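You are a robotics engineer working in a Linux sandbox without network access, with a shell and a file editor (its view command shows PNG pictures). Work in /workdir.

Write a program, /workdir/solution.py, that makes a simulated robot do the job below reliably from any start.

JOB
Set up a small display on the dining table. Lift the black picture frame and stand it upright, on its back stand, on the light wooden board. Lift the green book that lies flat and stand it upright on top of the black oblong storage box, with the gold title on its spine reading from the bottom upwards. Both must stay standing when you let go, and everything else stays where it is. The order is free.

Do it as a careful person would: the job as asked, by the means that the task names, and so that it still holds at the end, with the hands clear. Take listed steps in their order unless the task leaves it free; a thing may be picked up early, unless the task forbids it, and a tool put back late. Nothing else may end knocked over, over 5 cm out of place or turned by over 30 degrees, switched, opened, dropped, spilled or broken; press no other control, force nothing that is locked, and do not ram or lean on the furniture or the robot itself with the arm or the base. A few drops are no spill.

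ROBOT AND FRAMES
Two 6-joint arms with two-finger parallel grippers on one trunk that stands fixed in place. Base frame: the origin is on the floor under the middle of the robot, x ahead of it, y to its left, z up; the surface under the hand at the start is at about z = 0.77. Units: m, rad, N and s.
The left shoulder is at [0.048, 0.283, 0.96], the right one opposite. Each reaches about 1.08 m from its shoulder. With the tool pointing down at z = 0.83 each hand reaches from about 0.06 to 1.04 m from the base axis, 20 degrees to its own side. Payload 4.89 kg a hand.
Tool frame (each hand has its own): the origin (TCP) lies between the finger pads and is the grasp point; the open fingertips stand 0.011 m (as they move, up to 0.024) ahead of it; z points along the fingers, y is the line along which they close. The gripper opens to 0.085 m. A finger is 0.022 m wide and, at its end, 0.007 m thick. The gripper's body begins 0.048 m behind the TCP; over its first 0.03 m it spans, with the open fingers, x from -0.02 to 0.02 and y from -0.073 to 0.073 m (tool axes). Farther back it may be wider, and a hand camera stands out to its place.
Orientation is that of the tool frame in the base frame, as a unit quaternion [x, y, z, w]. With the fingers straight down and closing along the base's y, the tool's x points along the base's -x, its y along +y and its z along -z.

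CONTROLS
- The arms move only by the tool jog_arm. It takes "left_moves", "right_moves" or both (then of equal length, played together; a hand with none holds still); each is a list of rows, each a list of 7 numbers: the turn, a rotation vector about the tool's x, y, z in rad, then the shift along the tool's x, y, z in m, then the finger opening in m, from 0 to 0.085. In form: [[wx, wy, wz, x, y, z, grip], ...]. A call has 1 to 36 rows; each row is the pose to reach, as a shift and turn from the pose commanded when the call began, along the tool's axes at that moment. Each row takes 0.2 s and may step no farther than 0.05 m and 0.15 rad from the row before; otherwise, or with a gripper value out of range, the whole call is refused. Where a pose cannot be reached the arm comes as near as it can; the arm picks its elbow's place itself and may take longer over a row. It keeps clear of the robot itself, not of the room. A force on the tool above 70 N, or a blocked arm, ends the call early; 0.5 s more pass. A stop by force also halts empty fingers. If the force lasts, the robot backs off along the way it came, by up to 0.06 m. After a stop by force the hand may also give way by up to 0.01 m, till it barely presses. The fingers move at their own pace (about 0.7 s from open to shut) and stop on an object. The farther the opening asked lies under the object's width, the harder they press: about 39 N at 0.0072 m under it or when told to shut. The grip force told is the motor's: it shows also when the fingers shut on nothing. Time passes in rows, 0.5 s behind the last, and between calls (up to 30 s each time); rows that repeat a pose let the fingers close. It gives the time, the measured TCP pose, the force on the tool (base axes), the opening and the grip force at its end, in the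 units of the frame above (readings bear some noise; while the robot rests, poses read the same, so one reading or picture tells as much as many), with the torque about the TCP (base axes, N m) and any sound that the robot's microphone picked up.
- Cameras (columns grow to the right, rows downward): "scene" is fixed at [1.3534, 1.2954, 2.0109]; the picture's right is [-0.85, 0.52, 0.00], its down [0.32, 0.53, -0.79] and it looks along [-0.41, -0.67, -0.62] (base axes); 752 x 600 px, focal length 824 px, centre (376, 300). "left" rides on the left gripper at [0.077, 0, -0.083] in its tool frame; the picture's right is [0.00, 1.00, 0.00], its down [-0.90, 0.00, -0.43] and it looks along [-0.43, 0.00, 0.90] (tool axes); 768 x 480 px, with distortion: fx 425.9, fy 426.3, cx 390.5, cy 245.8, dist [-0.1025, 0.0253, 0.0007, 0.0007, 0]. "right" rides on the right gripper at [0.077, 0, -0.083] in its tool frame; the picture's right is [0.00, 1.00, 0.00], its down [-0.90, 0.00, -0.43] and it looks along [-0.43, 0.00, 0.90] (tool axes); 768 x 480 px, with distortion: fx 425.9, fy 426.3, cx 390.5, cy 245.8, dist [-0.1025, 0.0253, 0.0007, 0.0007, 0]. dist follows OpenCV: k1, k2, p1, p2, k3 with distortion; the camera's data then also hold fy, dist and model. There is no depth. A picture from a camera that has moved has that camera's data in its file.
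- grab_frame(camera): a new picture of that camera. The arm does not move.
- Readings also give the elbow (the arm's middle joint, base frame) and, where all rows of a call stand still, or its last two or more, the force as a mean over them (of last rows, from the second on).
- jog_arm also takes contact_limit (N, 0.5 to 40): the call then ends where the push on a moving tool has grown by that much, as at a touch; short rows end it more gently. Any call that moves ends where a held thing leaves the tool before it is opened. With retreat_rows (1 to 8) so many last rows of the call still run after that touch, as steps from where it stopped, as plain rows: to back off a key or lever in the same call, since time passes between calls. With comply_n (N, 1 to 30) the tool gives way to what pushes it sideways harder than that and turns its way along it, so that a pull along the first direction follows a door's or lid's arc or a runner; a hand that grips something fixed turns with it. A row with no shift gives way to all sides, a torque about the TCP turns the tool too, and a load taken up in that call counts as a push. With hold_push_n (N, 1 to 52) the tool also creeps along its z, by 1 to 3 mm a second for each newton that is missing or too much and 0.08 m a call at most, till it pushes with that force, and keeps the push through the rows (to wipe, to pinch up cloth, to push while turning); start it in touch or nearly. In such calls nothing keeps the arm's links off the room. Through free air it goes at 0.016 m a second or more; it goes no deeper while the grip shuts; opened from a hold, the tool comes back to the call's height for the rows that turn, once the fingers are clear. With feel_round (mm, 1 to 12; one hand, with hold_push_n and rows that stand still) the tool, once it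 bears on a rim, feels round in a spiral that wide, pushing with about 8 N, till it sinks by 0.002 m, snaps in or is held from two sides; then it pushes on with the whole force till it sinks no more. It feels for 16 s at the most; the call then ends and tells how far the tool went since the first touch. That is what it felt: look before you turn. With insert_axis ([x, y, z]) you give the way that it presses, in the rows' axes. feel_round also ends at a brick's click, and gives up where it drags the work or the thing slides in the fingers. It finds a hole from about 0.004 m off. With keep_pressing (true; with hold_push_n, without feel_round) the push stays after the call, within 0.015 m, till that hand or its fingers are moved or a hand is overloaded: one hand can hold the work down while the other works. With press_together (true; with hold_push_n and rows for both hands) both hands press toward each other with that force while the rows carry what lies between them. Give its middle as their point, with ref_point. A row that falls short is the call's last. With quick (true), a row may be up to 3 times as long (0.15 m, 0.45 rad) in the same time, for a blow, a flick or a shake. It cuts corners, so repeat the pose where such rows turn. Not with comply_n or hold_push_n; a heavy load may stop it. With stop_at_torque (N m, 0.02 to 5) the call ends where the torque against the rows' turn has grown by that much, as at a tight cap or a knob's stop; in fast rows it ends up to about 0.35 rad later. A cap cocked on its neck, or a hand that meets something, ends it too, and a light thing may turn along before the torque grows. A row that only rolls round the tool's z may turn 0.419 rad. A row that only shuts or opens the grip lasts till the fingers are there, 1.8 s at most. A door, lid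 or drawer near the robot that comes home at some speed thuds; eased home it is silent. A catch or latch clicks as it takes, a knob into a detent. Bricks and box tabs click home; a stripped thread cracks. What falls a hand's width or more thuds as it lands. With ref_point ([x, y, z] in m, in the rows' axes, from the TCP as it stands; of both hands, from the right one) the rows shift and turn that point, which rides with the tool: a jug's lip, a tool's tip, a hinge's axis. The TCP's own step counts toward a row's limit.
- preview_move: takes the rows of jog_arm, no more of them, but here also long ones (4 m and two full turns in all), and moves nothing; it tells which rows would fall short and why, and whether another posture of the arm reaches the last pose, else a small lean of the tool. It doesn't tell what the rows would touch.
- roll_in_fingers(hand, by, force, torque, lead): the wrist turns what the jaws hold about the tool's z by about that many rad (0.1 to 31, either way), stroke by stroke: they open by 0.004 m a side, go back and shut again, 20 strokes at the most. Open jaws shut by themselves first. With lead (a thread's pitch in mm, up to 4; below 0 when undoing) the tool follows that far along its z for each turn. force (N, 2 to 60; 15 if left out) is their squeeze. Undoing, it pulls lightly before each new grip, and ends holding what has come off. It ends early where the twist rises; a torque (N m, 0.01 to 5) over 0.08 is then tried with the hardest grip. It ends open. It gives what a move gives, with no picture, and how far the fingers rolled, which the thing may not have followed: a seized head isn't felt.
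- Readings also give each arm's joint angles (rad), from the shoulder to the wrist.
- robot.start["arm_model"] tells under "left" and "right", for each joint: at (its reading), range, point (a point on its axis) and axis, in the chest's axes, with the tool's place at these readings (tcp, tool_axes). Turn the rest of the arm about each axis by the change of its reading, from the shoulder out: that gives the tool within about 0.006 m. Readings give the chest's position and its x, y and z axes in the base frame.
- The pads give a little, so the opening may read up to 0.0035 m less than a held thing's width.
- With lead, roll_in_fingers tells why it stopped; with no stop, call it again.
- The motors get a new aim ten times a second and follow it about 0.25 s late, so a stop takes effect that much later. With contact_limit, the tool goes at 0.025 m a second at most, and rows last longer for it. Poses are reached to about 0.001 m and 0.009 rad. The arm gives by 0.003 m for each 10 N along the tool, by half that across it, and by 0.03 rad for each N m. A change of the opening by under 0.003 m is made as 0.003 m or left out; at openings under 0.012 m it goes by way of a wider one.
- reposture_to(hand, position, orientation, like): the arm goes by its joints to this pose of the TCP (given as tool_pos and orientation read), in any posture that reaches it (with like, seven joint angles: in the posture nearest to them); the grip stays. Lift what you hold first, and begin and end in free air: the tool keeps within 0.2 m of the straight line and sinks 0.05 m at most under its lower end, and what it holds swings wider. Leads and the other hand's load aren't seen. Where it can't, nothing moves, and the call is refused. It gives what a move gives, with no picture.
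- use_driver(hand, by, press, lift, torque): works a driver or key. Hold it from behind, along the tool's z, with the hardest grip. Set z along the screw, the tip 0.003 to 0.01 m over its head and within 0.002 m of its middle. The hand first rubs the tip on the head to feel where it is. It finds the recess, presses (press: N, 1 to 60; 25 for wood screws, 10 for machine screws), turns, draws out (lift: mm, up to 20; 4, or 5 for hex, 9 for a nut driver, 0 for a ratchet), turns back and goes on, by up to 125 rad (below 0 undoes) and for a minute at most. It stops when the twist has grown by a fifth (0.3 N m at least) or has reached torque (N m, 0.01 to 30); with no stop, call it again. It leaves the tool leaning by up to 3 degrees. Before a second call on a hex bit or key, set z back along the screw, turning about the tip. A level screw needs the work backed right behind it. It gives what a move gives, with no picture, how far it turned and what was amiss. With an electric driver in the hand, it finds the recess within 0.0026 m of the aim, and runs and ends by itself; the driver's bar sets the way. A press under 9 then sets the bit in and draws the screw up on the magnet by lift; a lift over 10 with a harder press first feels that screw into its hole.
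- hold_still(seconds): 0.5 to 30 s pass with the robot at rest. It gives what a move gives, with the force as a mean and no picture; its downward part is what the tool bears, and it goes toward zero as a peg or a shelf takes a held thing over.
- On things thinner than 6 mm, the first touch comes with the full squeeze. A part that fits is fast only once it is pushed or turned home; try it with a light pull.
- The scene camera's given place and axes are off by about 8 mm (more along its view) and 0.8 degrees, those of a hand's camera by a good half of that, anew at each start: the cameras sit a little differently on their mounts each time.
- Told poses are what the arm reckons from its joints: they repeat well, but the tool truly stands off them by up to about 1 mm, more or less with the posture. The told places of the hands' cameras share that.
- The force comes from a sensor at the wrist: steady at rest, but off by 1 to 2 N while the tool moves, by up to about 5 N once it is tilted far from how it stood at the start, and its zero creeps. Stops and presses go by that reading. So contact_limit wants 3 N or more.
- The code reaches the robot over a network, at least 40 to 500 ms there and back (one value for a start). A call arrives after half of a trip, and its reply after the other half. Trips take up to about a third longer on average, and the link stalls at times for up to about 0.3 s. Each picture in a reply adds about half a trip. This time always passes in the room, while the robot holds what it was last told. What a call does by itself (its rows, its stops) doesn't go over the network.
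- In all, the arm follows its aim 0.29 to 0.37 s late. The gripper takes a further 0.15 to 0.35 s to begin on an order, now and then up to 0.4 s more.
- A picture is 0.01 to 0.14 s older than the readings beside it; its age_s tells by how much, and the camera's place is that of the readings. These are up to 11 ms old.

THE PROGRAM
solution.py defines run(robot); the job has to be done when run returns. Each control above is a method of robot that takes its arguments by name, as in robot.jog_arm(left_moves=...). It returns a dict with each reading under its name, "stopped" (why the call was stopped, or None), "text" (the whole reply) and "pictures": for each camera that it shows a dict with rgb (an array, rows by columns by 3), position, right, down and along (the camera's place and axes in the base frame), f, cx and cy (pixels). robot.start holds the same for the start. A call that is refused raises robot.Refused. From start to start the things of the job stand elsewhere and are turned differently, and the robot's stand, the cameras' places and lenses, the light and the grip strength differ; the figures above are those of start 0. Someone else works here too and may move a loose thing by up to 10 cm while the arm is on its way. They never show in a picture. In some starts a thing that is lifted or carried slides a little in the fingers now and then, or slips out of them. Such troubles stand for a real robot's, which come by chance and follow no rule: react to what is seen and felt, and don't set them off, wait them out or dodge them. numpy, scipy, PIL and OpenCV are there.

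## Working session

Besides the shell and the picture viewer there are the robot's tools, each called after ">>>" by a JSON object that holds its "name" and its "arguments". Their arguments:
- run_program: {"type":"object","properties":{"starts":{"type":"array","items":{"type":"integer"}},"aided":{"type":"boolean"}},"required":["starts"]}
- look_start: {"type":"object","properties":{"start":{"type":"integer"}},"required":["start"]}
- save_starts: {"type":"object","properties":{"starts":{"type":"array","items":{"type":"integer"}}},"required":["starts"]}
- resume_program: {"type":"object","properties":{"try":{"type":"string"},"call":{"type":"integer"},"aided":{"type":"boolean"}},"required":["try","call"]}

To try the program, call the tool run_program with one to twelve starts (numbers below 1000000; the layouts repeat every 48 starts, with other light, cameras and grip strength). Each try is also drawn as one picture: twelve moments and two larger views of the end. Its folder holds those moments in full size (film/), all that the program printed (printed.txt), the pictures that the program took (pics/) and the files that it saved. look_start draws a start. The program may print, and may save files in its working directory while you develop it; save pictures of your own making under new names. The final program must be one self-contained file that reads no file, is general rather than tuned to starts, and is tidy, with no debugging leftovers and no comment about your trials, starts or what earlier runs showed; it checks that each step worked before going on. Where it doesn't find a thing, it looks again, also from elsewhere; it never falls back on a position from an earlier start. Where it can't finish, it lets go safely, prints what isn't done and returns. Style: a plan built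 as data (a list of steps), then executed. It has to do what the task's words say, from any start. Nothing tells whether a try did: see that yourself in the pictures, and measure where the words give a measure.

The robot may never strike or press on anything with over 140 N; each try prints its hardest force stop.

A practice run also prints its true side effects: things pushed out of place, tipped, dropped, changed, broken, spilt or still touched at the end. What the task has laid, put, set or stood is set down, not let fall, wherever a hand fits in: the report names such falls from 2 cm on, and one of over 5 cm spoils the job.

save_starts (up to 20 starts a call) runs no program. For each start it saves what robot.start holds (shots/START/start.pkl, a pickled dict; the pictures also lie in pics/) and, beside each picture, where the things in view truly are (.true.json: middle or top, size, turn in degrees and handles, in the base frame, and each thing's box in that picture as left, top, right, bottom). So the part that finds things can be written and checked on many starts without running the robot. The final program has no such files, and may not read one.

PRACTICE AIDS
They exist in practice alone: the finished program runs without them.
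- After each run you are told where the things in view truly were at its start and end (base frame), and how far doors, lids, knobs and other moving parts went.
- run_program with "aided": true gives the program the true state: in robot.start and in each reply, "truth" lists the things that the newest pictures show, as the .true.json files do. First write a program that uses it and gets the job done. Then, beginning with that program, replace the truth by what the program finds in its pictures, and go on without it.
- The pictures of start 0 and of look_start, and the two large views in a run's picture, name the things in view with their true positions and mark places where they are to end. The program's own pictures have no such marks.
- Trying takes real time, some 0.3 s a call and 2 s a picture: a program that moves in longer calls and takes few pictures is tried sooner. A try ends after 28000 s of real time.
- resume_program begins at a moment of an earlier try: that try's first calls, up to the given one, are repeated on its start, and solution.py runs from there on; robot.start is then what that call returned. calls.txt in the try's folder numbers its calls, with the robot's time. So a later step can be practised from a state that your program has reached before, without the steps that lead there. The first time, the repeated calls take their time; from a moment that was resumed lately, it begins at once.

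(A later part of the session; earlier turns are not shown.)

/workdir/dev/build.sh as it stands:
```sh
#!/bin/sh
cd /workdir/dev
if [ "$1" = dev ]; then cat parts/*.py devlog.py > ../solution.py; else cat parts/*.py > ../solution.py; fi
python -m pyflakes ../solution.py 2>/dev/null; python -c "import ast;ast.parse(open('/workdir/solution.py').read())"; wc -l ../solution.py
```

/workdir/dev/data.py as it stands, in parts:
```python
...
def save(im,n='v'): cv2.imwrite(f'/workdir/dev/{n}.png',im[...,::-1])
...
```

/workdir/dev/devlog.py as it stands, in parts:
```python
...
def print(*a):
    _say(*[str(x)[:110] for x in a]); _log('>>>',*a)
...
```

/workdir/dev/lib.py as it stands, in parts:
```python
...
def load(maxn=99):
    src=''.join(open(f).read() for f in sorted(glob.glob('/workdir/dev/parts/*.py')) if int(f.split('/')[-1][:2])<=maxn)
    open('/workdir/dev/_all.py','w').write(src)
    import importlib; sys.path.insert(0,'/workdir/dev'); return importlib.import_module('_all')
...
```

View /workdir/dev/v.png

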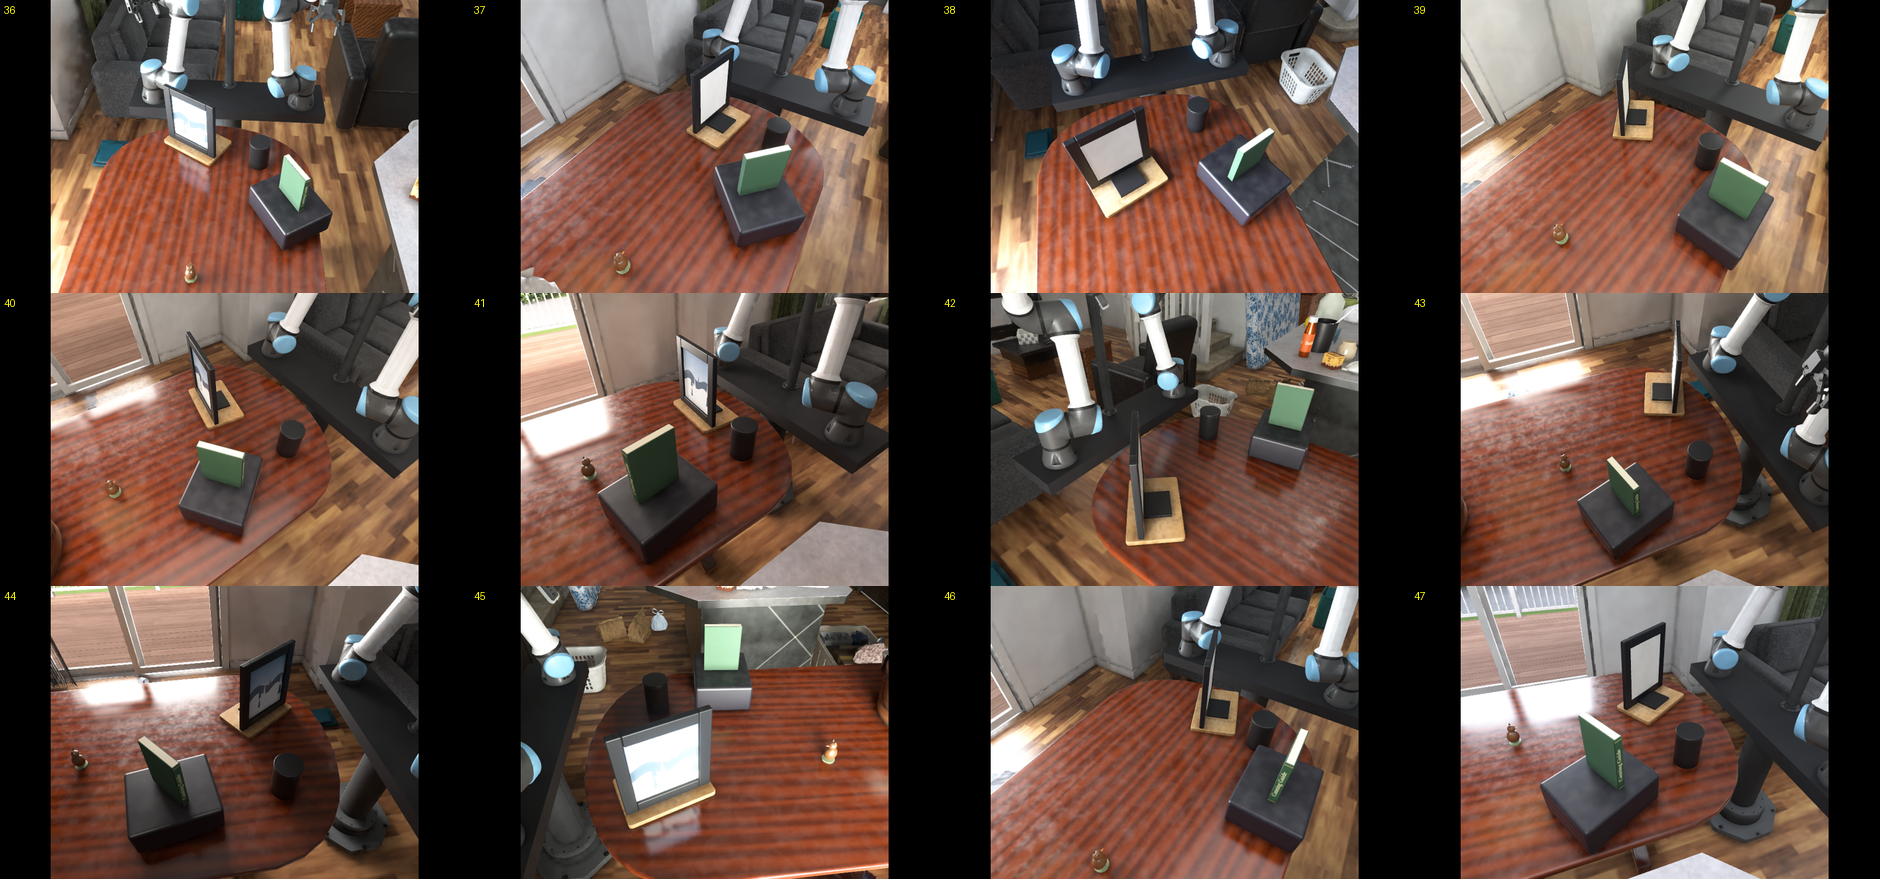

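```bash
cd /workdir; cat runs/023_start36/pics/055_left.json | head -c 600; echo; cat > dev/title.py <<'EOF'
import sys,glob,json,numpy as np,cv2
from PIL import Image, ImageDraw
dirs=sys.argv[1:]
W=Image.new('RGB',(4*460,((len(dirs)+3)//4)*230))
for k,d in enumerate(dirs):
    P=[(f,json.load(open(f))) for f in sorted(glob.glob(d+'/pics/*_left.json'))]
    P=[(f,j.get('camera',j)) for f,j in P]
    f,j=[(f,j) for f,j in P if j['along'][1]<-0.6 and j['position'][2]<1.25 and j['position'][1]>0.3][0]
    eye=np.array(j['position']); R=np.array([j['right'],j['down'],j['along']])
    c=eye+np.array(j['along'])*(eye[2]-0.933)/-j['along'][2]
    # first later picture with the camera at the book's own height: the hand is at the end that it takes
    low=[np.array(q['position']) for g,q in P if g>f and q['position'][2]<0.97][:1]
    px=lambda p:(lambda l:(j['cx']+j['f']*l[0]/l[2],j['cy']+j['f']*l[1]/l[2]))(R@(p-eye))
    im=Image.open(f[:-5]+'.png').convert('RGB'); 
    end=c+np.array([0.11*np.sign(low[0][0]-c[0]),0.02,0]); x,y=px(end); ImageDraw.Draw(im).ellipse((x-7,y-7,x+7,y+7),fill=(255,0,255))
    im=im.crop((190,130,590,330)).rotate(180).resize((460,230),Image.LANCZOS); ImageDraw.Draw(im).text((4,4),d.split('start')[1],fill=(255,255,0))
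    W.paste(im,(460*(k%4),230*(k//4)))
W.save('dev/v.png')
EOF
python dev/title.py runs/023_start*
```

```text
{"position": [0.2989, 0.4213, 1.4998], "right": [0.8596, 0.5111, -0.0019], "down": [0.3584, -0.6002, 0.715], "along": [0.3643, -0.6153, -0.699], "f": 425.9, "cx": 390.5, "cy": 245.8, "fy": 426.3, "dist": [-0.1025, 0.0253, 0.0007, 0.0007, 0], "model": "radial", "age_s": 0.102}
```

View /workdir/dev/v.png

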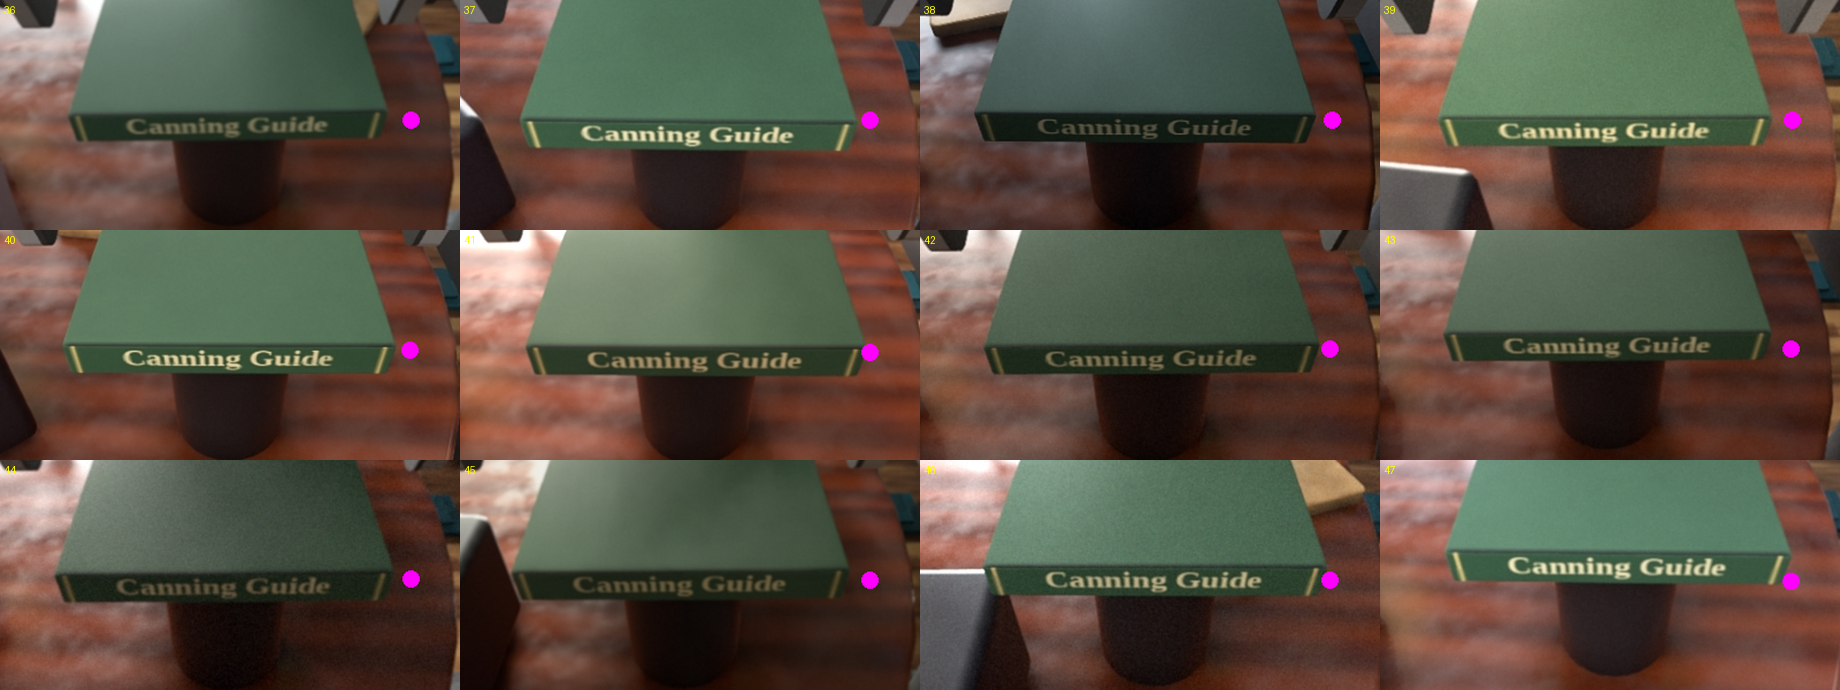

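>>> {"name": "run_program", "arguments": {"starts": [480036,336037,720038,144039,912040,528041,240042,816043,432044,624045,960046,192047]}}

```text
start 480036: the program ran to its end; ended at 206 s after 105 calls; force stops 0; side effects: none; picture: runs/024_start480036/film.png
truly, at the start (base frame, m): standing picture middle [0.884, -0.247, 0.935], turned 83.0 degrees; board top [0.4, -0.138, 0.79], turned 59.0 degrees; book middle [0.52, 0.18, 0.933], turned -179.0 degrees; black storage box middle [0.832, 0.309, 0.832], turned 31.0 degrees; tea canister middle [0.52, 0.18, 0.837], turned 180.0 degrees
truly, at the end (base frame, m): standing picture middle [0.401, -0.136, 0.955], turned 59.0 degrees; board top [0.4, -0.138, 0.79], turned 59.0 degrees; book middle [0.833, 0.309, 0.995], turned 121.0 degrees; black storage box middle [0.832, 0.309, 0.832], turned 31.0 degrees
Done: the frame upright on the board.
Done: the book upright on the box.

start 336037: the program ran to its end; ended at 183 s after 106 calls; force stops 0; side effects: none; picture: runs/024_start336037/film.png
truly, at the start (base frame, m): standing picture middle [0.929, -0.374, 0.935], turned -42.0 degrees; board top [0.512, -0.112, 0.79], turned -8.0 degrees; book middle [0.52, 0.18, 0.933], turned -179.0 degrees; black storage box middle [0.858, 0.228, 0.832], turned 46.0 degrees; tea canister middle [0.52, 0.18, 0.837], turned 180.0 degrees; wooden board middle [0.512, -0.112, 0.78], turned -8.0 degrees
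truly, at the end (base frame, m): standing picture middle [0.513, -0.111, 0.955], turned -7.0 degrees; board top [0.512, -0.112, 0.79], turned -8.0 degrees; book middle [0.856, 0.23, 0.995], turned -134.0 degrees; black storage box middle [0.858, 0.228, 0.832], turned 46.0 degrees
Done: the frame upright on the board.
Done: the book upright on the box.

start 720038: the program ran to its end; ended at 182 s after 102 calls; force stops 0; side effects: none; picture: runs/024_start720038/film.png
truly, at the start (base frame, m): standing picture middle [0.985, -0.327, 0.935], turned -54.0 degrees; board top [0.689, -0.253, 0.79], turned -71.0 degrees; book middle [0.47, 0.13, 0.933], turned -179.0 degrees; black storage box middle [0.829, 0.204, 0.832], turned 21.0 degrees; tea canister middle [0.47, 0.13, 0.837], turned 180.0 degrees; wooden board middle [0.689, -0.253, 0.78], turned -71.0 degrees
truly, at the end (base frame, m): standing picture middle [0.691, -0.253, 0.955], turned -71.0 degrees; board top [0.689, -0.253, 0.79], turned -71.0 degrees; book middle [0.83, 0.204, 0.995], turned -159.0 degrees; black storage box middle [0.829, 0.204, 0.832], turned 21.0 degrees
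Done: the frame upright on the board.
Done: the book upright on the box.

start 144039: the program ran to its end; ended at 199 s after 106 calls; force stops 0; side effects: none; picture: runs/024_start144039/film.png
truly, at the start (base frame, m): standing picture middle [0.957, -0.476, 0.935], turned 36.0 degrees; board top [0.509, -0.312, 0.79], turned 30.0 degrees; book middle [0.57, 0.13, 0.933], turned -179.0 degrees; black storage box middle [0.811, 0.304, 0.832], turned 174.0 degrees; tea canister middle [0.57, 0.13, 0.837], turned 180.0 degrees
truly, at the end (base frame, m): standing picture middle [0.51, -0.31, 0.955], turned 30.0 degrees; board top [0.509, -0.312, 0.79], turned 30.0 degrees; book middle [0.812, 0.309, 0.995], turned 174.0 degrees; black storage box middle [0.811, 0.304, 0.832], turned 174.0 degrees
Done: the frame upright on the board.
Done: the book upright on the box.

start 912040: the program ran to its end; ended at 191 s after 102 calls; force stops 0; side effects: none; picture: runs/024_start912040/film.png
truly, at the start (base frame, m): standing picture middle [0.926, -0.201, 0.935], turned 60.0 degrees; board top [0.595, -0.249, 0.79], turned -99.0 degrees; book middle [0.47, 0.18, 0.933], turned -179.0 degrees; black storage box middle [0.83, 0.202, 0.832], turned -142.0 degrees; tea canister middle [0.47, 0.18, 0.837], turned 180.0 degrees; wooden board middle [0.595, -0.249, 0.78], turned -99.0 degrees
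truly, at the end (base frame, m): standing picture middle [0.594, -0.244, 0.955], turned 80.0 degrees; board top [0.595, -0.249, 0.79], turned -99.0 degrees; book middle [0.831, 0.203, 0.995], turned -143.0 degrees; black storage box middle [0.83, 0.202, 0.832], turned -142.0 degrees
Done: the frame upright on the board.
Done: the book upright on the box.

start 528041: the program ran to its end; ended at 242 s after 135 calls; force stops 0; side effects: none; picture: runs/024_start528041/film.png
truly, at the start (base frame, m): standing picture middle [0.716, -0.051, 0.935], turned 178.0 degrees; board top [0.422, -0.1, 0.79], turned -92.0 degrees; book middle [0.47, 0.23, 0.933], turned -179.0 degrees; black storage box middle [0.875, 0.296, 0.832], turned -170.0 degrees; wooden board middle [0.422, -0.1, 0.78], turned -92.0 degrees; tea canister middle [0.47, 0.23, 0.837], turned 180.0 degrees; tea box middle [0.85, 0.83, 1.085], turned 150.0 degrees
truly, at the end (base frame, m): standing picture middle [0.424, -0.099, 0.955], turned 88.0 degrees; board top [0.422, -0.1, 0.79], turned -92.0 degrees; book middle [0.877, 0.297, 0.995], turned 100.0 degrees; black storage box middle [0.875, 0.296, 0.832], turned -170.0 degrees
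frame: the frame has slid toward the fingertips
Done: the frame upright on the board.
Done: the book upright on the box.

start 240042: the program ran to its end; ended at 172 s after 102 calls; force stops 0; side effects: none; picture: runs/024_start240042/film.png
truly, at the start (base frame, m): standing picture middle [0.917, -0.387, 0.935], turned -108.0 degrees; board top [0.568, -0.367, 0.79], turned -47.0 degrees; book middle [0.47, 0.18, 0.933], turned -179.0 degrees; black storage box middle [0.802, 0.303, 0.832], turned -80.0 degrees; tea canister middle [0.47, 0.18, 0.837], turned -180.0 degrees; wooden board middle [0.568, -0.367, 0.78], turned -47.0 degrees
truly, at the end (base frame, m): standing picture middle [0.569, -0.366, 0.955], turned -47.0 degrees; board top [0.568, -0.367, 0.79], turned -47.0 degrees; book middle [0.802, 0.304, 0.995], turned 100.0 degrees; black storage box middle [0.802, 0.303, 0.832], turned -80.0 degrees
Done: the frame upright on the board.
Done: the book upright on the box.

start 816043: the program ran to its end; ended at 189 s after 106 calls; force stops 0; side effects: none; picture: runs/024_start816043/film.png
truly, at the start (base frame, m): standing picture middle [0.787, -0.405, 0.935], turned -151.0 degrees; board top [0.408, -0.347, 0.79], turned 66.0 degrees; book middle [0.47, 0.13, 0.933], turned -179.0 degrees; black storage box middle [0.827, 0.216, 0.832], turned -164.0 degrees; tea canister middle [0.47, 0.13, 0.837], turned 180.0 degrees; wooden board middle [0.408, -0.347, 0.78], turned 66.0 degrees
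truly, at the end (base frame, m): standing picture middle [0.411, -0.34, 0.955], turned -114.0 degrees; board top [0.408, -0.347, 0.79], turned 66.0 degrees; book middle [0.826, 0.215, 0.995], turned -164.0 degrees; black storage box middle [0.827, 0.216, 0.832], turned -164.0 degrees
Done: the frame upright on the board.
Done: the book upright on the box.

start 432044: the program ran to its end; ended at 194 s after 125 calls; force stops 0; side effects: none; picture: runs/024_start432044/film.png
truly, at the start (base frame, m): standing picture middle [1.041, -0.15, 0.935], turned -47.0 degrees; board top [0.588, -0.242, 0.79], turned -146.0 degrees; book middle [0.57, 0.18, 0.933], turned -179.0 degrees; black storage box middle [0.967, 0.204, 0.832], turned -170.0 degrees; tea canister middle [0.57, 0.18, 0.837], turned 180.0 degrees; wooden board middle [0.588, -0.242, 0.78], turned -146.0 degrees
truly, at the end (base frame, m): standing picture middle [0.588, -0.243, 0.955], turned -147.0 degrees; board top [0.588, -0.242, 0.79], turned -146.0 degrees; book middle [0.968, 0.205, 0.995], turned -140.0 degrees; black storage box middle [0.967, 0.204, 0.832], turned -170.0 degrees
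Done: the frame upright on the board.
Done: the book upright on the box.

start 624045: the program ran to its end; ended at 185 s after 104 calls; force stops 0; side effects: none; picture: runs/024_start624045/film.png
truly, at the start (base frame, m): standing picture middle [0.921, -0.405, 0.935], turned 97.0 degrees; board top [0.537, -0.257, 0.79], turned 20.0 degrees; book middle [0.52, 0.18, 0.933], turned -179.0 degrees; black storage box middle [0.809, 0.271, 0.832], turned 86.0 degrees; tea canister middle [0.52, 0.18, 0.837], turned 180.0 degrees; wooden board middle [0.537, -0.257, 0.78], turned 20.0 degrees
truly, at the end (base frame, m): standing picture middle [0.538, -0.256, 0.955], turned 20.0 degrees; board top [0.537, -0.257, 0.79], turned 20.0 degrees; book middle [0.807, 0.271, 0.995], turned 86.0 degrees; black storage box middle [0.809, 0.271, 0.832], turned 86.0 degrees
Done: the frame upright on the board.
Done: the book upright on the box.

start 960046: the program ran to its end; ended at 349 s after 223 calls; force stops 0; side effects: none; picture: runs/024_start960046/film.png
truly, at the start (base frame, m): standing picture middle [1.087, -0.269, 0.935], turned 37.0 degrees; board top [0.435, -0.064, 0.79], turned 20.0 degrees; book middle [0.52, 0.18, 0.933], turned -179.0 degrees; black storage box middle [0.772, 0.324, 0.832], turned -179.0 degrees; tea canister middle [0.52, 0.18, 0.837], turned -180.0 degrees
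truly, at the end (base frame, m): standing picture middle [0.439, -0.062, 0.955], turned 20.0 degrees; board top [0.435, -0.064, 0.79], turned 20.0 degrees; book middle [0.767, 0.324, 0.995], turned 91.0 degrees; black storage box middle [0.772, 0.324, 0.832], turned -179.0 degrees
frame: the frame has slid toward the fingertips
frame: the frame has slid toward the fingertips
frame: the frame has slid toward the fingertips
Done: the frame upright on the board.
Done: the book upright on the box.

start 192047: the program ran to its end; ended at 198 s after 127 calls; force stops 0; side effects: none; picture: runs/024_start192047/film.png
truly, at the start (base frame, m): standing picture middle [0.934, -0.346, 0.935], turned -52.0 degrees; board top [0.514, -0.276, 0.79], turned 33.0 degrees; book middle [0.52, 0.13, 0.933], turned -179.0 degrees; black storage box middle [0.868, 0.224, 0.832], turned 27.0 degrees; tea canister middle [0.52, 0.13, 0.837], turned 180.0 degrees
truly, at the end (base frame, m): standing picture middle [0.515, -0.273, 0.955], turned 33.0 degrees; board top [0.514, -0.276, 0.79], turned 33.0 degrees; book middle [0.869, 0.222, 0.995], turned -153.0 degrees; black storage box middle [0.868, 0.224, 0.832], turned 27.0 degrees
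Done: the frame upright on the board.
Done: the book upright on the box.
```

>>> {"name": "run_program", "arguments": {"starts": [731204,58817,402931,990113,275640,613378,84592,347765,158209,869054,521486,706723]}}

```text
start 731204: the program ran to its end; ended at 178 s after 106 calls; force stops 0; side effects: none; picture: runs/025_start731204/film.png
truly, at the start (base frame, m): standing picture middle [0.885, -0.344, 0.935], turned -87.0 degrees; board top [0.46, -0.083, 0.79], turned 163.0 degrees; book middle [0.57, 0.18, 0.933], turned -179.0 degrees; black storage box middle [0.912, 0.253, 0.832], turned -72.0 degrees; tea canister middle [0.57, 0.18, 0.837], turned 180.0 degrees
truly, at the end (base frame, m): standing picture middle [0.461, -0.081, 0.955], turned -17.0 degrees; board top [0.46, -0.083, 0.79], turned 163.0 degrees; book middle [0.914, 0.252, 0.995], turned -147.0 degrees; black storage box middle [0.912, 0.253, 0.832], turned -72.0 degrees
Done: the frame upright on the board.
Done: the book upright on the box.

start 58817: the program ran to its end; ended at 186 s after 112 calls; force stops 0; side effects: none; picture: runs/025_start58817/film.png
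truly, at the start (base frame, m): standing picture middle [1.075, -0.389, 0.935], turned -135.0 degrees; board top [0.501, -0.096, 0.79], turned -48.0 degrees; book middle [0.57, 0.18, 0.933], turned -179.0 degrees; black storage box middle [0.879, 0.294, 0.832], turned 154.0 degrees; tea canister middle [0.57, 0.18, 0.837], turned 180.0 degrees; wooden board middle [0.501, -0.096, 0.78], turned -48.0 degrees
truly, at the end (base frame, m): standing picture middle [0.501, -0.093, 0.955], turned -47.0 degrees; board top [0.501, -0.096, 0.79], turned -48.0 degrees; book middle [0.88, 0.293, 0.995], turned 63.0 degrees; black storage box middle [0.879, 0.294, 0.832], turned 154.0 degrees
Done: the frame upright on the board.
Done: the book upright on the box.

start 402931: the program ran to its end; ended at 192 s after 98 calls; force stops 0; side effects: none; picture: runs/025_start402931/film.png
truly, at the start (base frame, m): standing picture middle [0.845, -0.14, 0.935], turned -116.0 degrees; board top [0.52, -0.277, 0.79], turned -121.0 degrees; book middle [0.52, 0.18, 0.933], turned -179.0 degrees; black storage box middle [0.789, 0.211, 0.832], turned -154.0 degrees; tea canister middle [0.52, 0.18, 0.837], turned 180.0 degrees; wooden board middle [0.52, -0.277, 0.78], turned -121.0 degrees
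truly, at the end (base frame, m): standing picture middle [0.522, -0.277, 0.955], turned -121.0 degrees; board top [0.52, -0.277, 0.79], turned -121.0 degrees; book middle [0.79, 0.212, 0.995], turned 116.0 degrees; black storage box middle [0.789, 0.211, 0.832], turned -154.0 degrees
Done: the frame upright on the board.
Done: the book upright on the box.

start 990113: the program ran to its end; ended at 236 s after 145 calls; force stops 0; side effects: none; picture: runs/025_start990113/film.png
truly, at the start (base frame, m): standing picture middle [1.075, -0.389, 0.935], turned -135.0 degrees; board top [0.501, -0.096, 0.79], turned -48.0 degrees; book middle [0.57, 0.18, 0.933], turned -179.0 degrees; black storage box middle [0.879, 0.294, 0.832], turned 154.0 degrees; tea canister middle [0.57, 0.18, 0.837], turned 180.0 degrees
truly, at the end (base frame, m): standing picture middle [0.503, -0.095, 0.955], turned -48.0 degrees; board top [0.501, -0.096, 0.79], turned -48.0 degrees; book middle [0.879, 0.295, 0.995], turned 64.0 degrees; black storage box middle [0.879, 0.294, 0.832], turned 154.0 degrees
frame: the frame has slid toward the fingertips
Done: the frame upright on the board.
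Done: the book upright on the box.

start 275640: the program ran to its end; ended at 199 s after 108 calls; force stops 0; side effects: none; picture: runs/025_start275640/film.png
truly, at the start (base frame, m): standing picture middle [1.047, -0.061, 0.935], turned -80.0 degrees; board top [0.575, -0.337, 0.79], turned 99.0 degrees; book middle [0.52, 0.23, 0.933], turned -179.0 degrees; black storage box middle [0.856, 0.31, 0.832], turned -47.0 degrees; tea canister middle [0.52, 0.23, 0.837], turned 180.0 degrees; wooden board middle [0.575, -0.337, 0.78], turned 99.0 degrees
truly, at the end (base frame, m): standing picture middle [0.576, -0.337, 0.955], turned -81.0 degrees; board top [0.575, -0.337, 0.79], turned 99.0 degrees; book middle [0.855, 0.309, 0.995], turned 43.0 degrees; black storage box middle [0.856, 0.31, 0.832], turned -47.0 degrees
Done: the frame upright on the board.
Done: the book upright on the box.

start 613378: the program ran to its end; ended at 178 s after 104 calls; force stops 0; side effects: none; picture: runs/025_start613378/film.png
truly, at the start (base frame, m): standing picture middle [0.855, -0.34, 0.935], turned 88.0 degrees; board top [0.56, -0.309, 0.79], turned 54.0 degrees; book middle [0.52, 0.18, 0.933], turned -179.0 degrees; black storage box middle [0.851, 0.237, 0.832], turned -114.0 degrees; tea canister middle [0.52, 0.18, 0.837], turned 180.0 degrees; wooden board middle [0.56, -0.309, 0.78], turned 54.0 degrees
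truly, at the end (base frame, m): standing picture middle [0.562, -0.307, 0.955], turned 54.0 degrees; board top [0.56, -0.309, 0.79], turned 54.0 degrees; book middle [0.85, 0.238, 0.995], turned 66.0 degrees; black storage box middle [0.851, 0.237, 0.832], turned -114.0 degrees
Done: the frame upright on the board.
Done: the book upright on the box.

start 84592: the program ran to its end; ended at 245 s after 157 calls; force stops 0; side effects: black bin was pushed out of place; picture: runs/025_start84592/film.png
truly, at the start (base frame, m): standing picture middle [1.086, -0.209, 0.935], turned -6.0 degrees; board top [0.555, -0.363, 0.79], turned 51.0 degrees; book middle [0.52, 0.18, 0.933], turned -179.0 degrees; black storage box middle [0.799, 0.321, 0.832], turned 113.0 degrees; tea canister middle [0.52, 0.18, 0.837], turned 180.0 degrees; wooden board middle [0.555, -0.363, 0.78], turned 51.0 degrees
truly, at the end (base frame, m): standing picture middle [0.554, -0.364, 0.955], turned 52.0 degrees; book middle [0.859, 0.402, 0.995], turned 41.0 degrees; black storage box middle [0.903, 0.411, 0.832], turned 131.0 degrees
book: the book slipped from the fingers
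Done: the frame upright on the board.
Done: the book upright on the box.

start 347765: the program ran to its end; ended at 161 s after 102 calls; force stops 0; side effects: none; picture: runs/025_start347765/film.png
truly, at the start (base frame, m): standing picture middle [0.77, -0.436, 0.935], turned -83.0 degrees; board top [0.458, -0.156, 0.79], turned 163.0 degrees; book middle [0.52, 0.18, 0.933], turned -179.0 degrees; black storage box middle [0.803, 0.229, 0.832], turned 107.0 degrees; tea canister middle [0.52, 0.18, 0.837], turned -180.0 degrees
truly, at the end (base frame, m): standing picture middle [0.46, -0.155, 0.955], turned -16.0 degrees; board top [0.458, -0.156, 0.79], turned 163.0 degrees; book middle [0.805, 0.231, 0.995], turned 107.0 degrees; black storage box middle [0.803, 0.229, 0.832], turned 107.0 degrees
Done: the frame upright on the board.
Done: the book upright on the box.

start 158209: the program ran to its end; ended at 171 s after 102 calls; force stops 0; side effects: none; picture: runs/025_start158209/film.png
truly, at the start (base frame, m): standing picture middle [0.815, -0.211, 0.935], turned 64.0 degrees; board top [0.472, -0.153, 0.79], turned 0.0 degrees; book middle [0.52, 0.13, 0.933], turned -179.0 degrees; black storage box middle [0.9, 0.209, 0.832], turned 145.0 degrees; tea canister middle [0.52, 0.13, 0.837], turned 180.0 degrees; wooden board middle [0.472, -0.153, 0.78], turned 0.0 degrees
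truly, at the end (base frame, m): standing picture middle [0.472, -0.152, 0.955], turned 0.0 degrees; board top [0.472, -0.153, 0.79], turned 0.0 degrees; book middle [0.898, 0.21, 0.995], turned -125.0 degrees; black storage box middle [0.9, 0.209, 0.832], turned 145.0 degrees
Done: the frame upright on the board.
Done: the book upright on the box.

start 869054: the program ran to its end; ended at 174 s after 106 calls; force stops 0; side effects: none; picture: runs/025_start869054/film.png
truly, at the start (base frame, m): standing picture middle [0.985, -0.149, 0.935], turned -126.0 degrees; board top [0.53, -0.265, 0.79], turned -163.0 degrees; book middle [0.52, 0.23, 0.933], turned -179.0 degrees; black storage box middle [0.811, 0.3, 0.832], turned -55.0 degrees; tea canister middle [0.52, 0.23, 0.837], turned -180.0 degrees; wooden board middle [0.53, -0.265, 0.78], turned -163.0 degrees
truly, at the end (base frame, m): standing picture middle [0.532, -0.261, 0.955], turned -164.0 degrees; board top [0.53, -0.265, 0.79], turned -163.0 degrees; book middle [0.811, 0.302, 0.995], turned 125.0 degrees; black storage box middle [0.811, 0.3, 0.832], turned -55.0 degrees
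Done: the frame upright on the board.
Done: the book upright on the box.

start 521486: the program ran to its end; ended at 239 s after 138 calls; force stops 0; side effects: none; picture: runs/025_start521486/film.png
truly, at the start (base frame, m): standing picture middle [0.985, -0.15, 0.935], turned -126.0 degrees; board top [0.53, -0.265, 0.79], turned -163.0 degrees; book middle [0.52, 0.23, 0.933], turned -179.0 degrees; black storage box middle [0.811, 0.3, 0.832], turned -55.0 degrees; tea canister middle [0.52, 0.23, 0.837], turned 180.0 degrees; wooden board middle [0.53, -0.265, 0.78], turned -163.0 degrees
truly, at the end (base frame, m): standing picture middle [0.531, -0.263, 0.955], turned -163.0 degrees; board top [0.53, -0.265, 0.79], turned -163.0 degrees; book middle [0.81, 0.301, 0.995], turned 125.0 degrees; black storage box middle [0.811, 0.3, 0.832], turned -55.0 degrees
frame: the frame has slid toward the fingertips
Done: the frame upright on the board.
Done: the book upright on the box.

start 706723: the program ran to its end; ended at 187 s after 98 calls; force stops 0; side effects: none; picture: runs/025_start706723/film.png
truly, at the start (base frame, m): standing picture middle [0.845, -0.14, 0.935], turned -116.0 degrees; board top [0.52, -0.277, 0.79], turned -121.0 degrees; book middle [0.52, 0.18, 0.933], turned -179.0 degrees; black storage box middle [0.789, 0.211, 0.832], turned -154.0 degrees; tea canister middle [0.52, 0.18, 0.837], turned 180.0 degrees; wooden board middle [0.52, -0.277, 0.78], turned -121.0 degrees
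truly, at the end (base frame, m): standing picture middle [0.522, -0.278, 0.955], turned -121.0 degrees; board top [0.52, -0.277, 0.79], turned -121.0 degrees; book middle [0.791, 0.212, 0.995], turned 116.0 degrees; black storage box middle [0.789, 0.211, 0.832], turned -154.0 degrees
Done: the frame upright on the board.
Done: the book upright on the box.
```

View /workdir/runs/025_start84592/film.png

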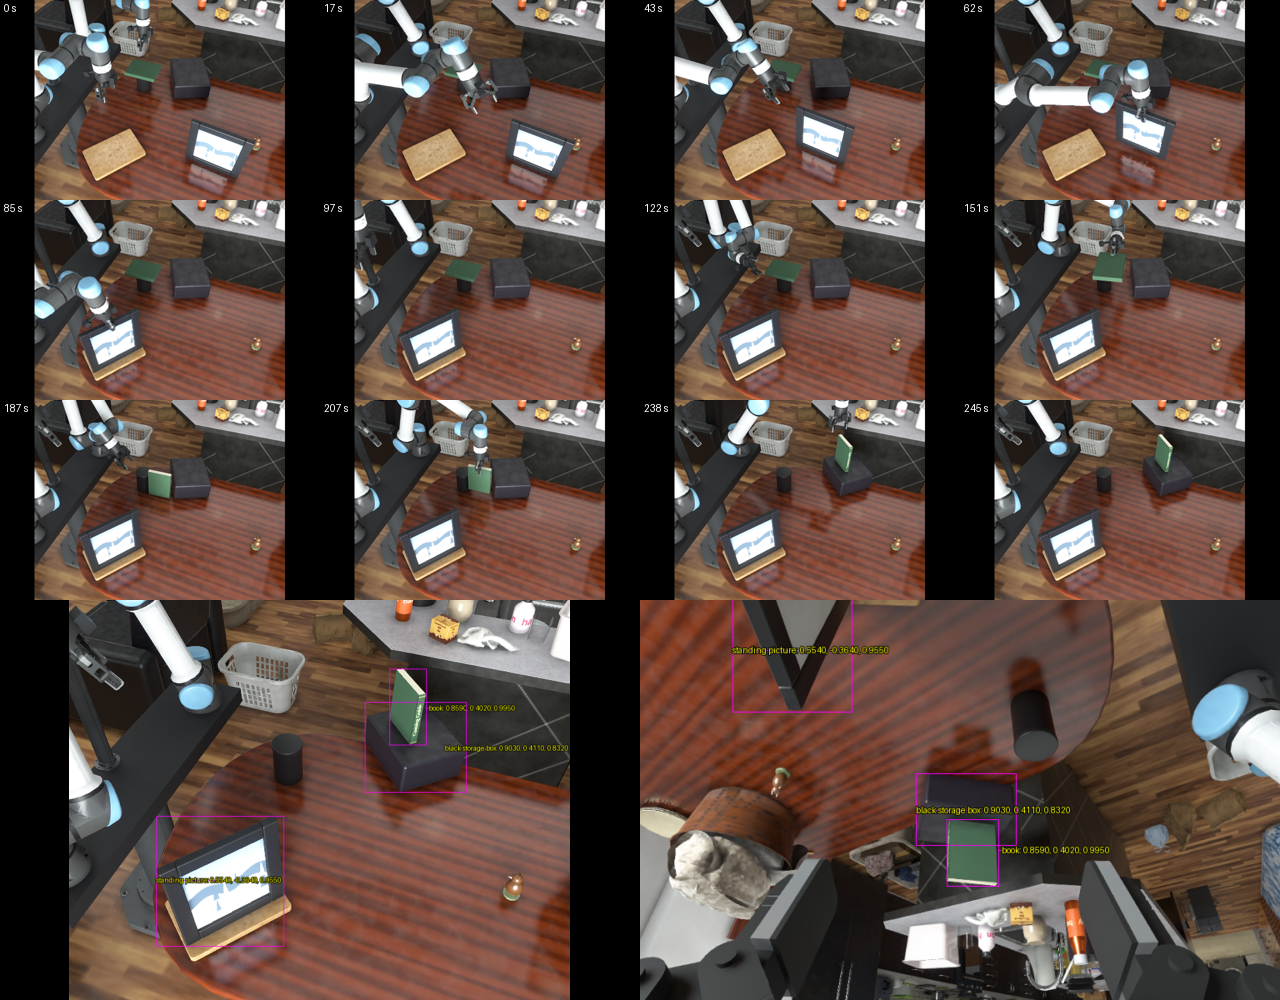

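```bash
cd /workdir/runs/025_start84592; cat printed.txt; sed -n '66,160p' calls.txt | grep -v grab | tr '\n' ';'; ls pics | grep png | tr '\n' ' '
```

```text
book: the book slipped from the fingers
Done: the frame upright on the board.
Done: the book upright on the box.
66 107.5 s jog_arm;70 116.6 s jog_arm;71 117.9 s reposture_to;72 121.6 s jog_arm;76 127.2 s jog_arm;80 133.1 s jog_arm;84 137.9 s jog_arm;85 140.0 s jog_arm;89 150.5 s jog_arm;90 151.8 s reposture_to;91 155.9 s jog_arm;95 160.7 s jog_arm;96 162.8 s hold_still;97 167.6 s jog_arm;98 170.3 s jog_arm;102 178.3 s jog_arm;106 183.1 s jog_arm;110 186.5 s jog_arm;114 191.0 s jog_arm;118 195.4 s jog_arm;122 199.6 s jog_arm;126 205.1 s jog_arm;127 207.2 s jog_arm;131 211.2 s jog_arm;135 216.3 s jog_arm;139 222.9 s jog_arm;143 227.8 s jog_arm;144 229.9 s hold_still;148 235.6 s jog_arm;149 238.2 s jog_arm;153 243.1 s jog_arm;154 244.6 s jog_arm;000_left.png 000_right.png 000_scene.png 004_scene.png 005_left.png 006_right.png 009_scene.png 010_left.png 011_right.png 013_scene.png 014_left.png 015_right.png 018_scene.png 019_left.png 020_right.png 027_scene.png 028_left.png 029_right.png 032_scene.png 033_left.png 034_right.png 036_scene.png 037_left.png 038_right.png 042_scene.png 043_left.png 044_right.png 047_scene.png 048_left.png 049_right.png 052_scene.png 053_left.png 054_right.png 058_scene.png 059_left.png 060_right.png 064_scene.png 065_left.png 066_right.png 070_scene.png 071_left.png 072_right.png 076_scene.png 077_left.png 078_right.png 080_scene.png 081_left.png 082_right.png 087_scene.png 088_left.png 089_right.png 091_scene.png 092_left.png 093_right.png 095_scene.png 096_left.png 097_right.png 100_scene.png 101_left.png 102_right.png 107_scene.png 108_left.png 109_right.png 115_scene.png 116_left.png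 117_right.png 119_scene.png 120_left.png 121_right.png 123_scene.png 124_left.png 125_right.png 127_scene.png 128_left.png 129_right.png 131_scene.png 132_left.png 133_right.png 135_scene.png 136_left.png 137_right.png 139_scene.png 140_left.png 141_right.png 144_scene.png 145_left.png 146_right.png 148_scene.png 149_left.png 150_right.png 152_scene.png 153_left.png 154_right.png 156_scene.png 157_left.png 158_right.png 161_scene.png 162_left.png 163_right.png 166_scene.png 167_left.png 168_right.png 171_scene.png 172_left.png 173_right.png 
```

```bash
cd /workdir/runs/025_start84592; python - <<'EOF'
from PIL import Image, ImageDraw
ns=['100','107','115','144','148','152','156','161']
W=Image.new('RGB',(4*450,2*450))
for k,n in enumerate(ns):
    im=Image.open(f'pics/{n}_scene.png').convert('RGB').crop((250,20,600,370)).resize((450,450),Image.LANCZOS); ImageDraw.Draw(im).text((4,4),n,fill=(255,255,0)); W.paste(im,(450*(k%4),450*(k//4)))
W.save('/workdir/dev/v.png')
EOF
cd /workdir; dev/build.sh dev
```

```text
1631 ../solution.py
```

View /workdir/dev/v.png

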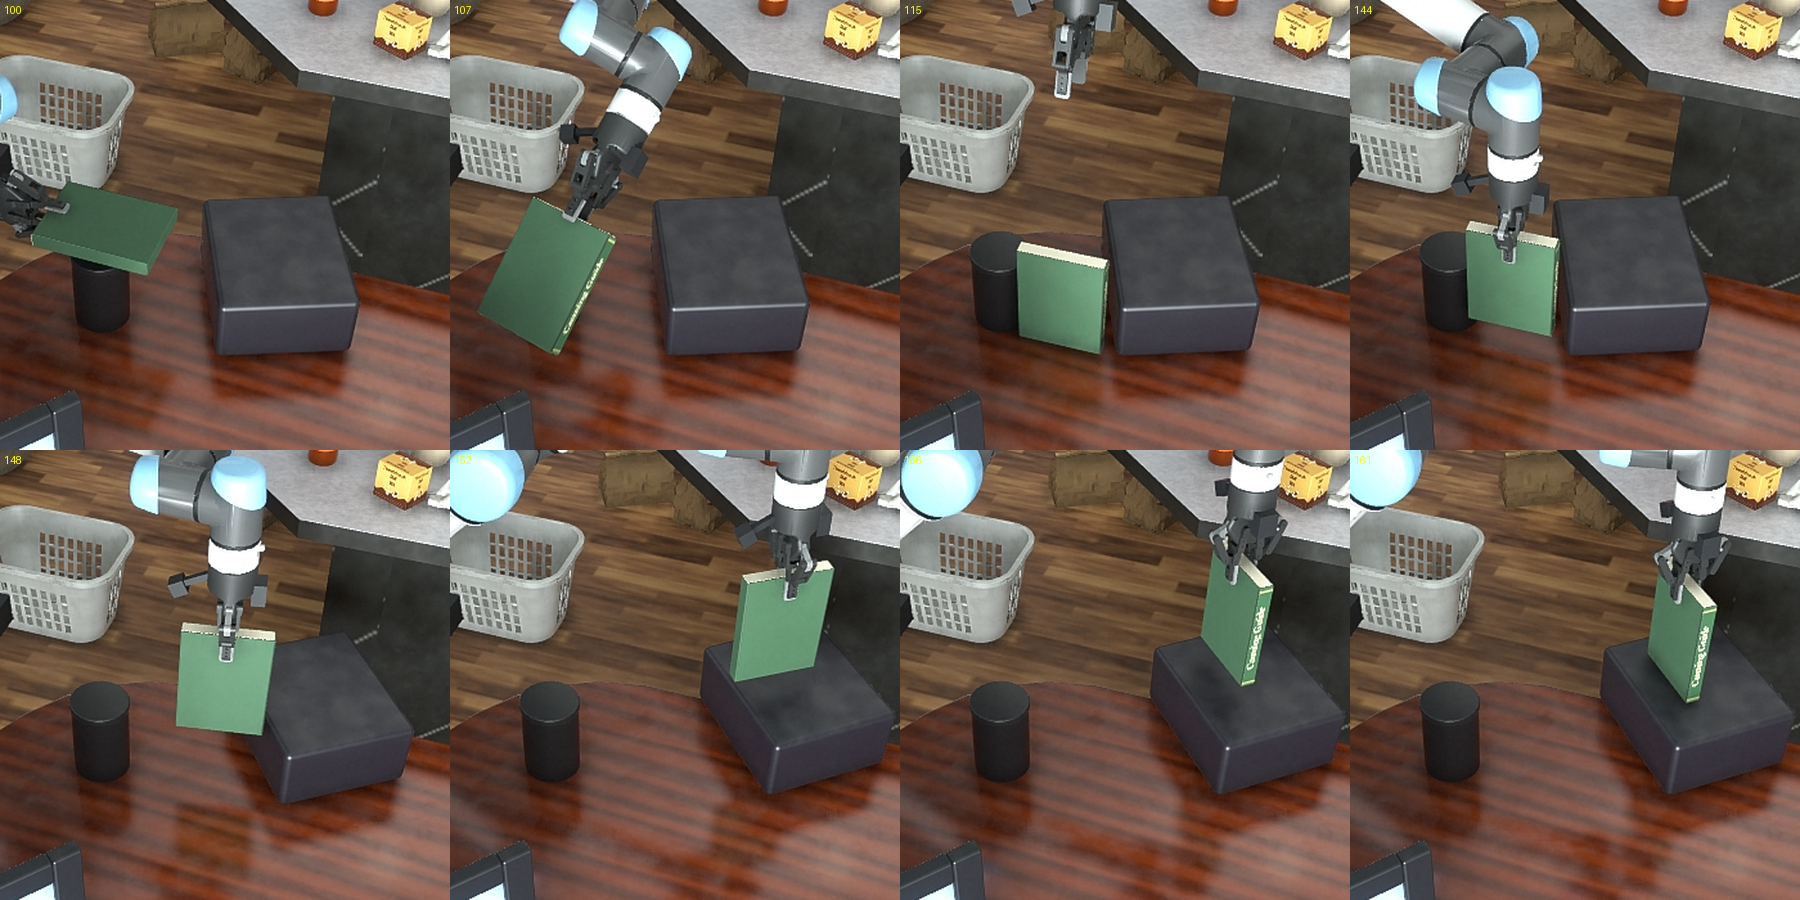

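>>> {"name": "run_program", "arguments": {"starts": [84592], "aided": true}}

```text
start 84592: the program ran to its end; ended at 231 s after 148 calls; force stops 0; side effects: none; picture: runs/026_start84592/film.png
truly, at the start (base frame, m): standing picture middle [1.086, -0.209, 0.935], turned -6.0 degrees; board top [0.555, -0.363, 0.79], turned 51.0 degrees; book middle [0.52, 0.18, 0.933], turned -179.0 degrees; black storage box middle [0.799, 0.321, 0.832], turned 113.0 degrees; tea canister middle [0.52, 0.18, 0.837], turned 180.0 degrees; wooden board middle [0.555, -0.363, 0.78], turned 51.0 degrees
truly, at the end (base frame, m): standing picture middle [0.554, -0.364, 0.955], turned 51.0 degrees; board top [0.555, -0.363, 0.79], turned 51.0 degrees; book middle [0.797, 0.323, 0.995], turned 113.0 degrees; black storage box middle [0.799, 0.321, 0.832], turned 113.0 degrees
MOVED frame draw_nearer frame [-169.   21.    0.]
frame: the frame has slid toward the fingertips
MOVED frame carry frame [  1.   5. -19.]
frame (10, 1, 0) slid 6 t 127
book (0, 1) slid 15 t 216
Done: the frame upright on the board.
Done: the book upright on the box.
```

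```bash
cd /workdir; python - <<'EOF'
import glob,re
for d in sorted(glob.glob('runs/0[12]*/log.txt')):
    if int(d[5:8])<13: continue
    s=open(d).read()
    if 'book lift' not in s: continue
    b=s[s.index('book lift'):]; f=s[:s.index('book lift')]
    g=lambda t:[(float(m[0]),[float(v) for v in m[1].split()]) for m in re.findall(r'look ([\d.]+) .*grip \[([^\]]*)\]',t)]
    B=g(b); 
    if B and max(x[1][2] for x in B)>0.185:
        print(d[5:-8],' '.join('%.0fs:%.0f/%.0f'%(t-B[0][0],1000*(v[2]-0.179),1000*v[0]) for t,v in B),'| frame regrips',f.count('slid toward'),f.count('slipped'))
EOF
python - <<'EOF'
from PIL import Image
W=Image.new('RGB',(1536,480))
for k,n in enumerate(('101','108')): W.paste(Image.open(f'/workdir/runs/025_start84592/pics/{n}_left.png').convert('RGB'),(768*k,0))
W.save('/workdir/dev/v.png')
EOF
```

```text
014_start17 0s:1/0 19s:5/3 24s:7/3 30s:8/4 35s:8/4 | frame regrips 0 0
014_start24 0s:-1/-3 18s:8/-4 25s:8/-5 32s:9/-4 39s:9/-4 | frame regrips 0 0
014_start29 0s:0/-1 24s:14/-2 38s:14/-2 51s:14/-1 62s:14/-1 | frame regrips 0 1
014_start4 0s:1/0 19s:-1/-1 26s:7/-1 34s:9/1 41s:9/1 | frame regrips 0 0
015_start2 0s:-1/-1 17s:9/1 23s:17/2 29s:17/2 34s:23/2 | frame regrips 0 0
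015_start22 0s:0/-1 17s:10/-7 23s:18/-4 29s:22/-2 34s:22/-3 | frame regrips 0 0
015_start29 0s:0/0 18s:3/-3 24s:3/-3 30s:8/-2 36s:8/-2 | frame regrips 1 0
015_start34 0s:1/-1 17s:5/5 23s:9/5 28s:8/5 34s:9/5 | frame regrips 0 0
016_start52 0s:1/-1 16s:23/3 22s:22/5 28s:29/6 34s:28/5 | frame regrips 0 0
016_start58 0s:1/0 19s:3/-0 26s:2/0 36s:15/-0 41s:15/-0 50s:15/-0 | frame regrips 1 0
016_start66 0s:-1/0 22s:3/3 32s:7/4 41s:7/4 49s:8/4 | frame regrips 0 0
017_start21 0s:1/1 4s:6/1 8s:14/1 11s:13/1 18s:14/1 | frame regrips 0 0
018_start117 0s:0/-0 15s:7/2 21s:12/-0 27s:13/1 31s:13/2 39s:13/3 | frame regrips 0 0
019_start144 0s:1/-1 16s:5/-3 21s:4/-4 25s:11/-7 31s:11/-7 | frame regrips 3 0
019_start146 0s:-1/2 17s:-3/-1 23s:8/1 30s:6/2 37s:7/2 | frame regrips 0 0
019_start147 0s:0/1 16s:5/1 21s:7/0 26s:7/0 33s:3/-0 | frame regrips 1 0
019_start149 0s:-2/-0 17s:7/-7 23s:7/-7 27s:6/-7 34s:5/-8 | frame regrips 0 0
019_start150 0s:2/-0 22s:1/0 30s:17/0 34s:18/0 43s:18/-1 | frame regrips 0 0
019_start153 0s:-2/-0 20s:2/1 29s:3/1 36s:13/1 42s:13/2 52s:14/1 | frame regrips 0 0
019_start155 0s:0/-3 16s:3/-2 21s:13/-3 26s:14/-0 34s:10/-1 | frame regrips 0 0
021_start169 0s:0/-0 23s:8/-6 32s:15/-5 36s:15/-6 44s:15/-6 | frame regrips 0 0
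021_start174 0s:6/1 16s:13/-4 20s:13/-4 25s:13/-5 32s:15/-4 | frame regrips 0 0
021_start175 0s:0/0 20s:10/3 28s:15/2 35s:14/2 44s:14/2 | frame regrips 1 0
021_start177 0s:-1/0 16s:12/-0 24s:9/-0 28s:9/-1 35s:9/-1 | frame regrips 0 0
021_start179 0s:-1/-0 20s:8/-0 26s:13/-0 31s:13/-1 38s:13/-1 | frame regrips 1 0
022_start214 0s:7/2 4s:10/2 8s:10/1 11s:10/2 18s:10/1 | frame regrips 0 0
026_start84592 0s:3/-1 17s:8/-2 22s:17/-2 27s:15/-1 34s:15/-1 | frame regrips 1 0
```

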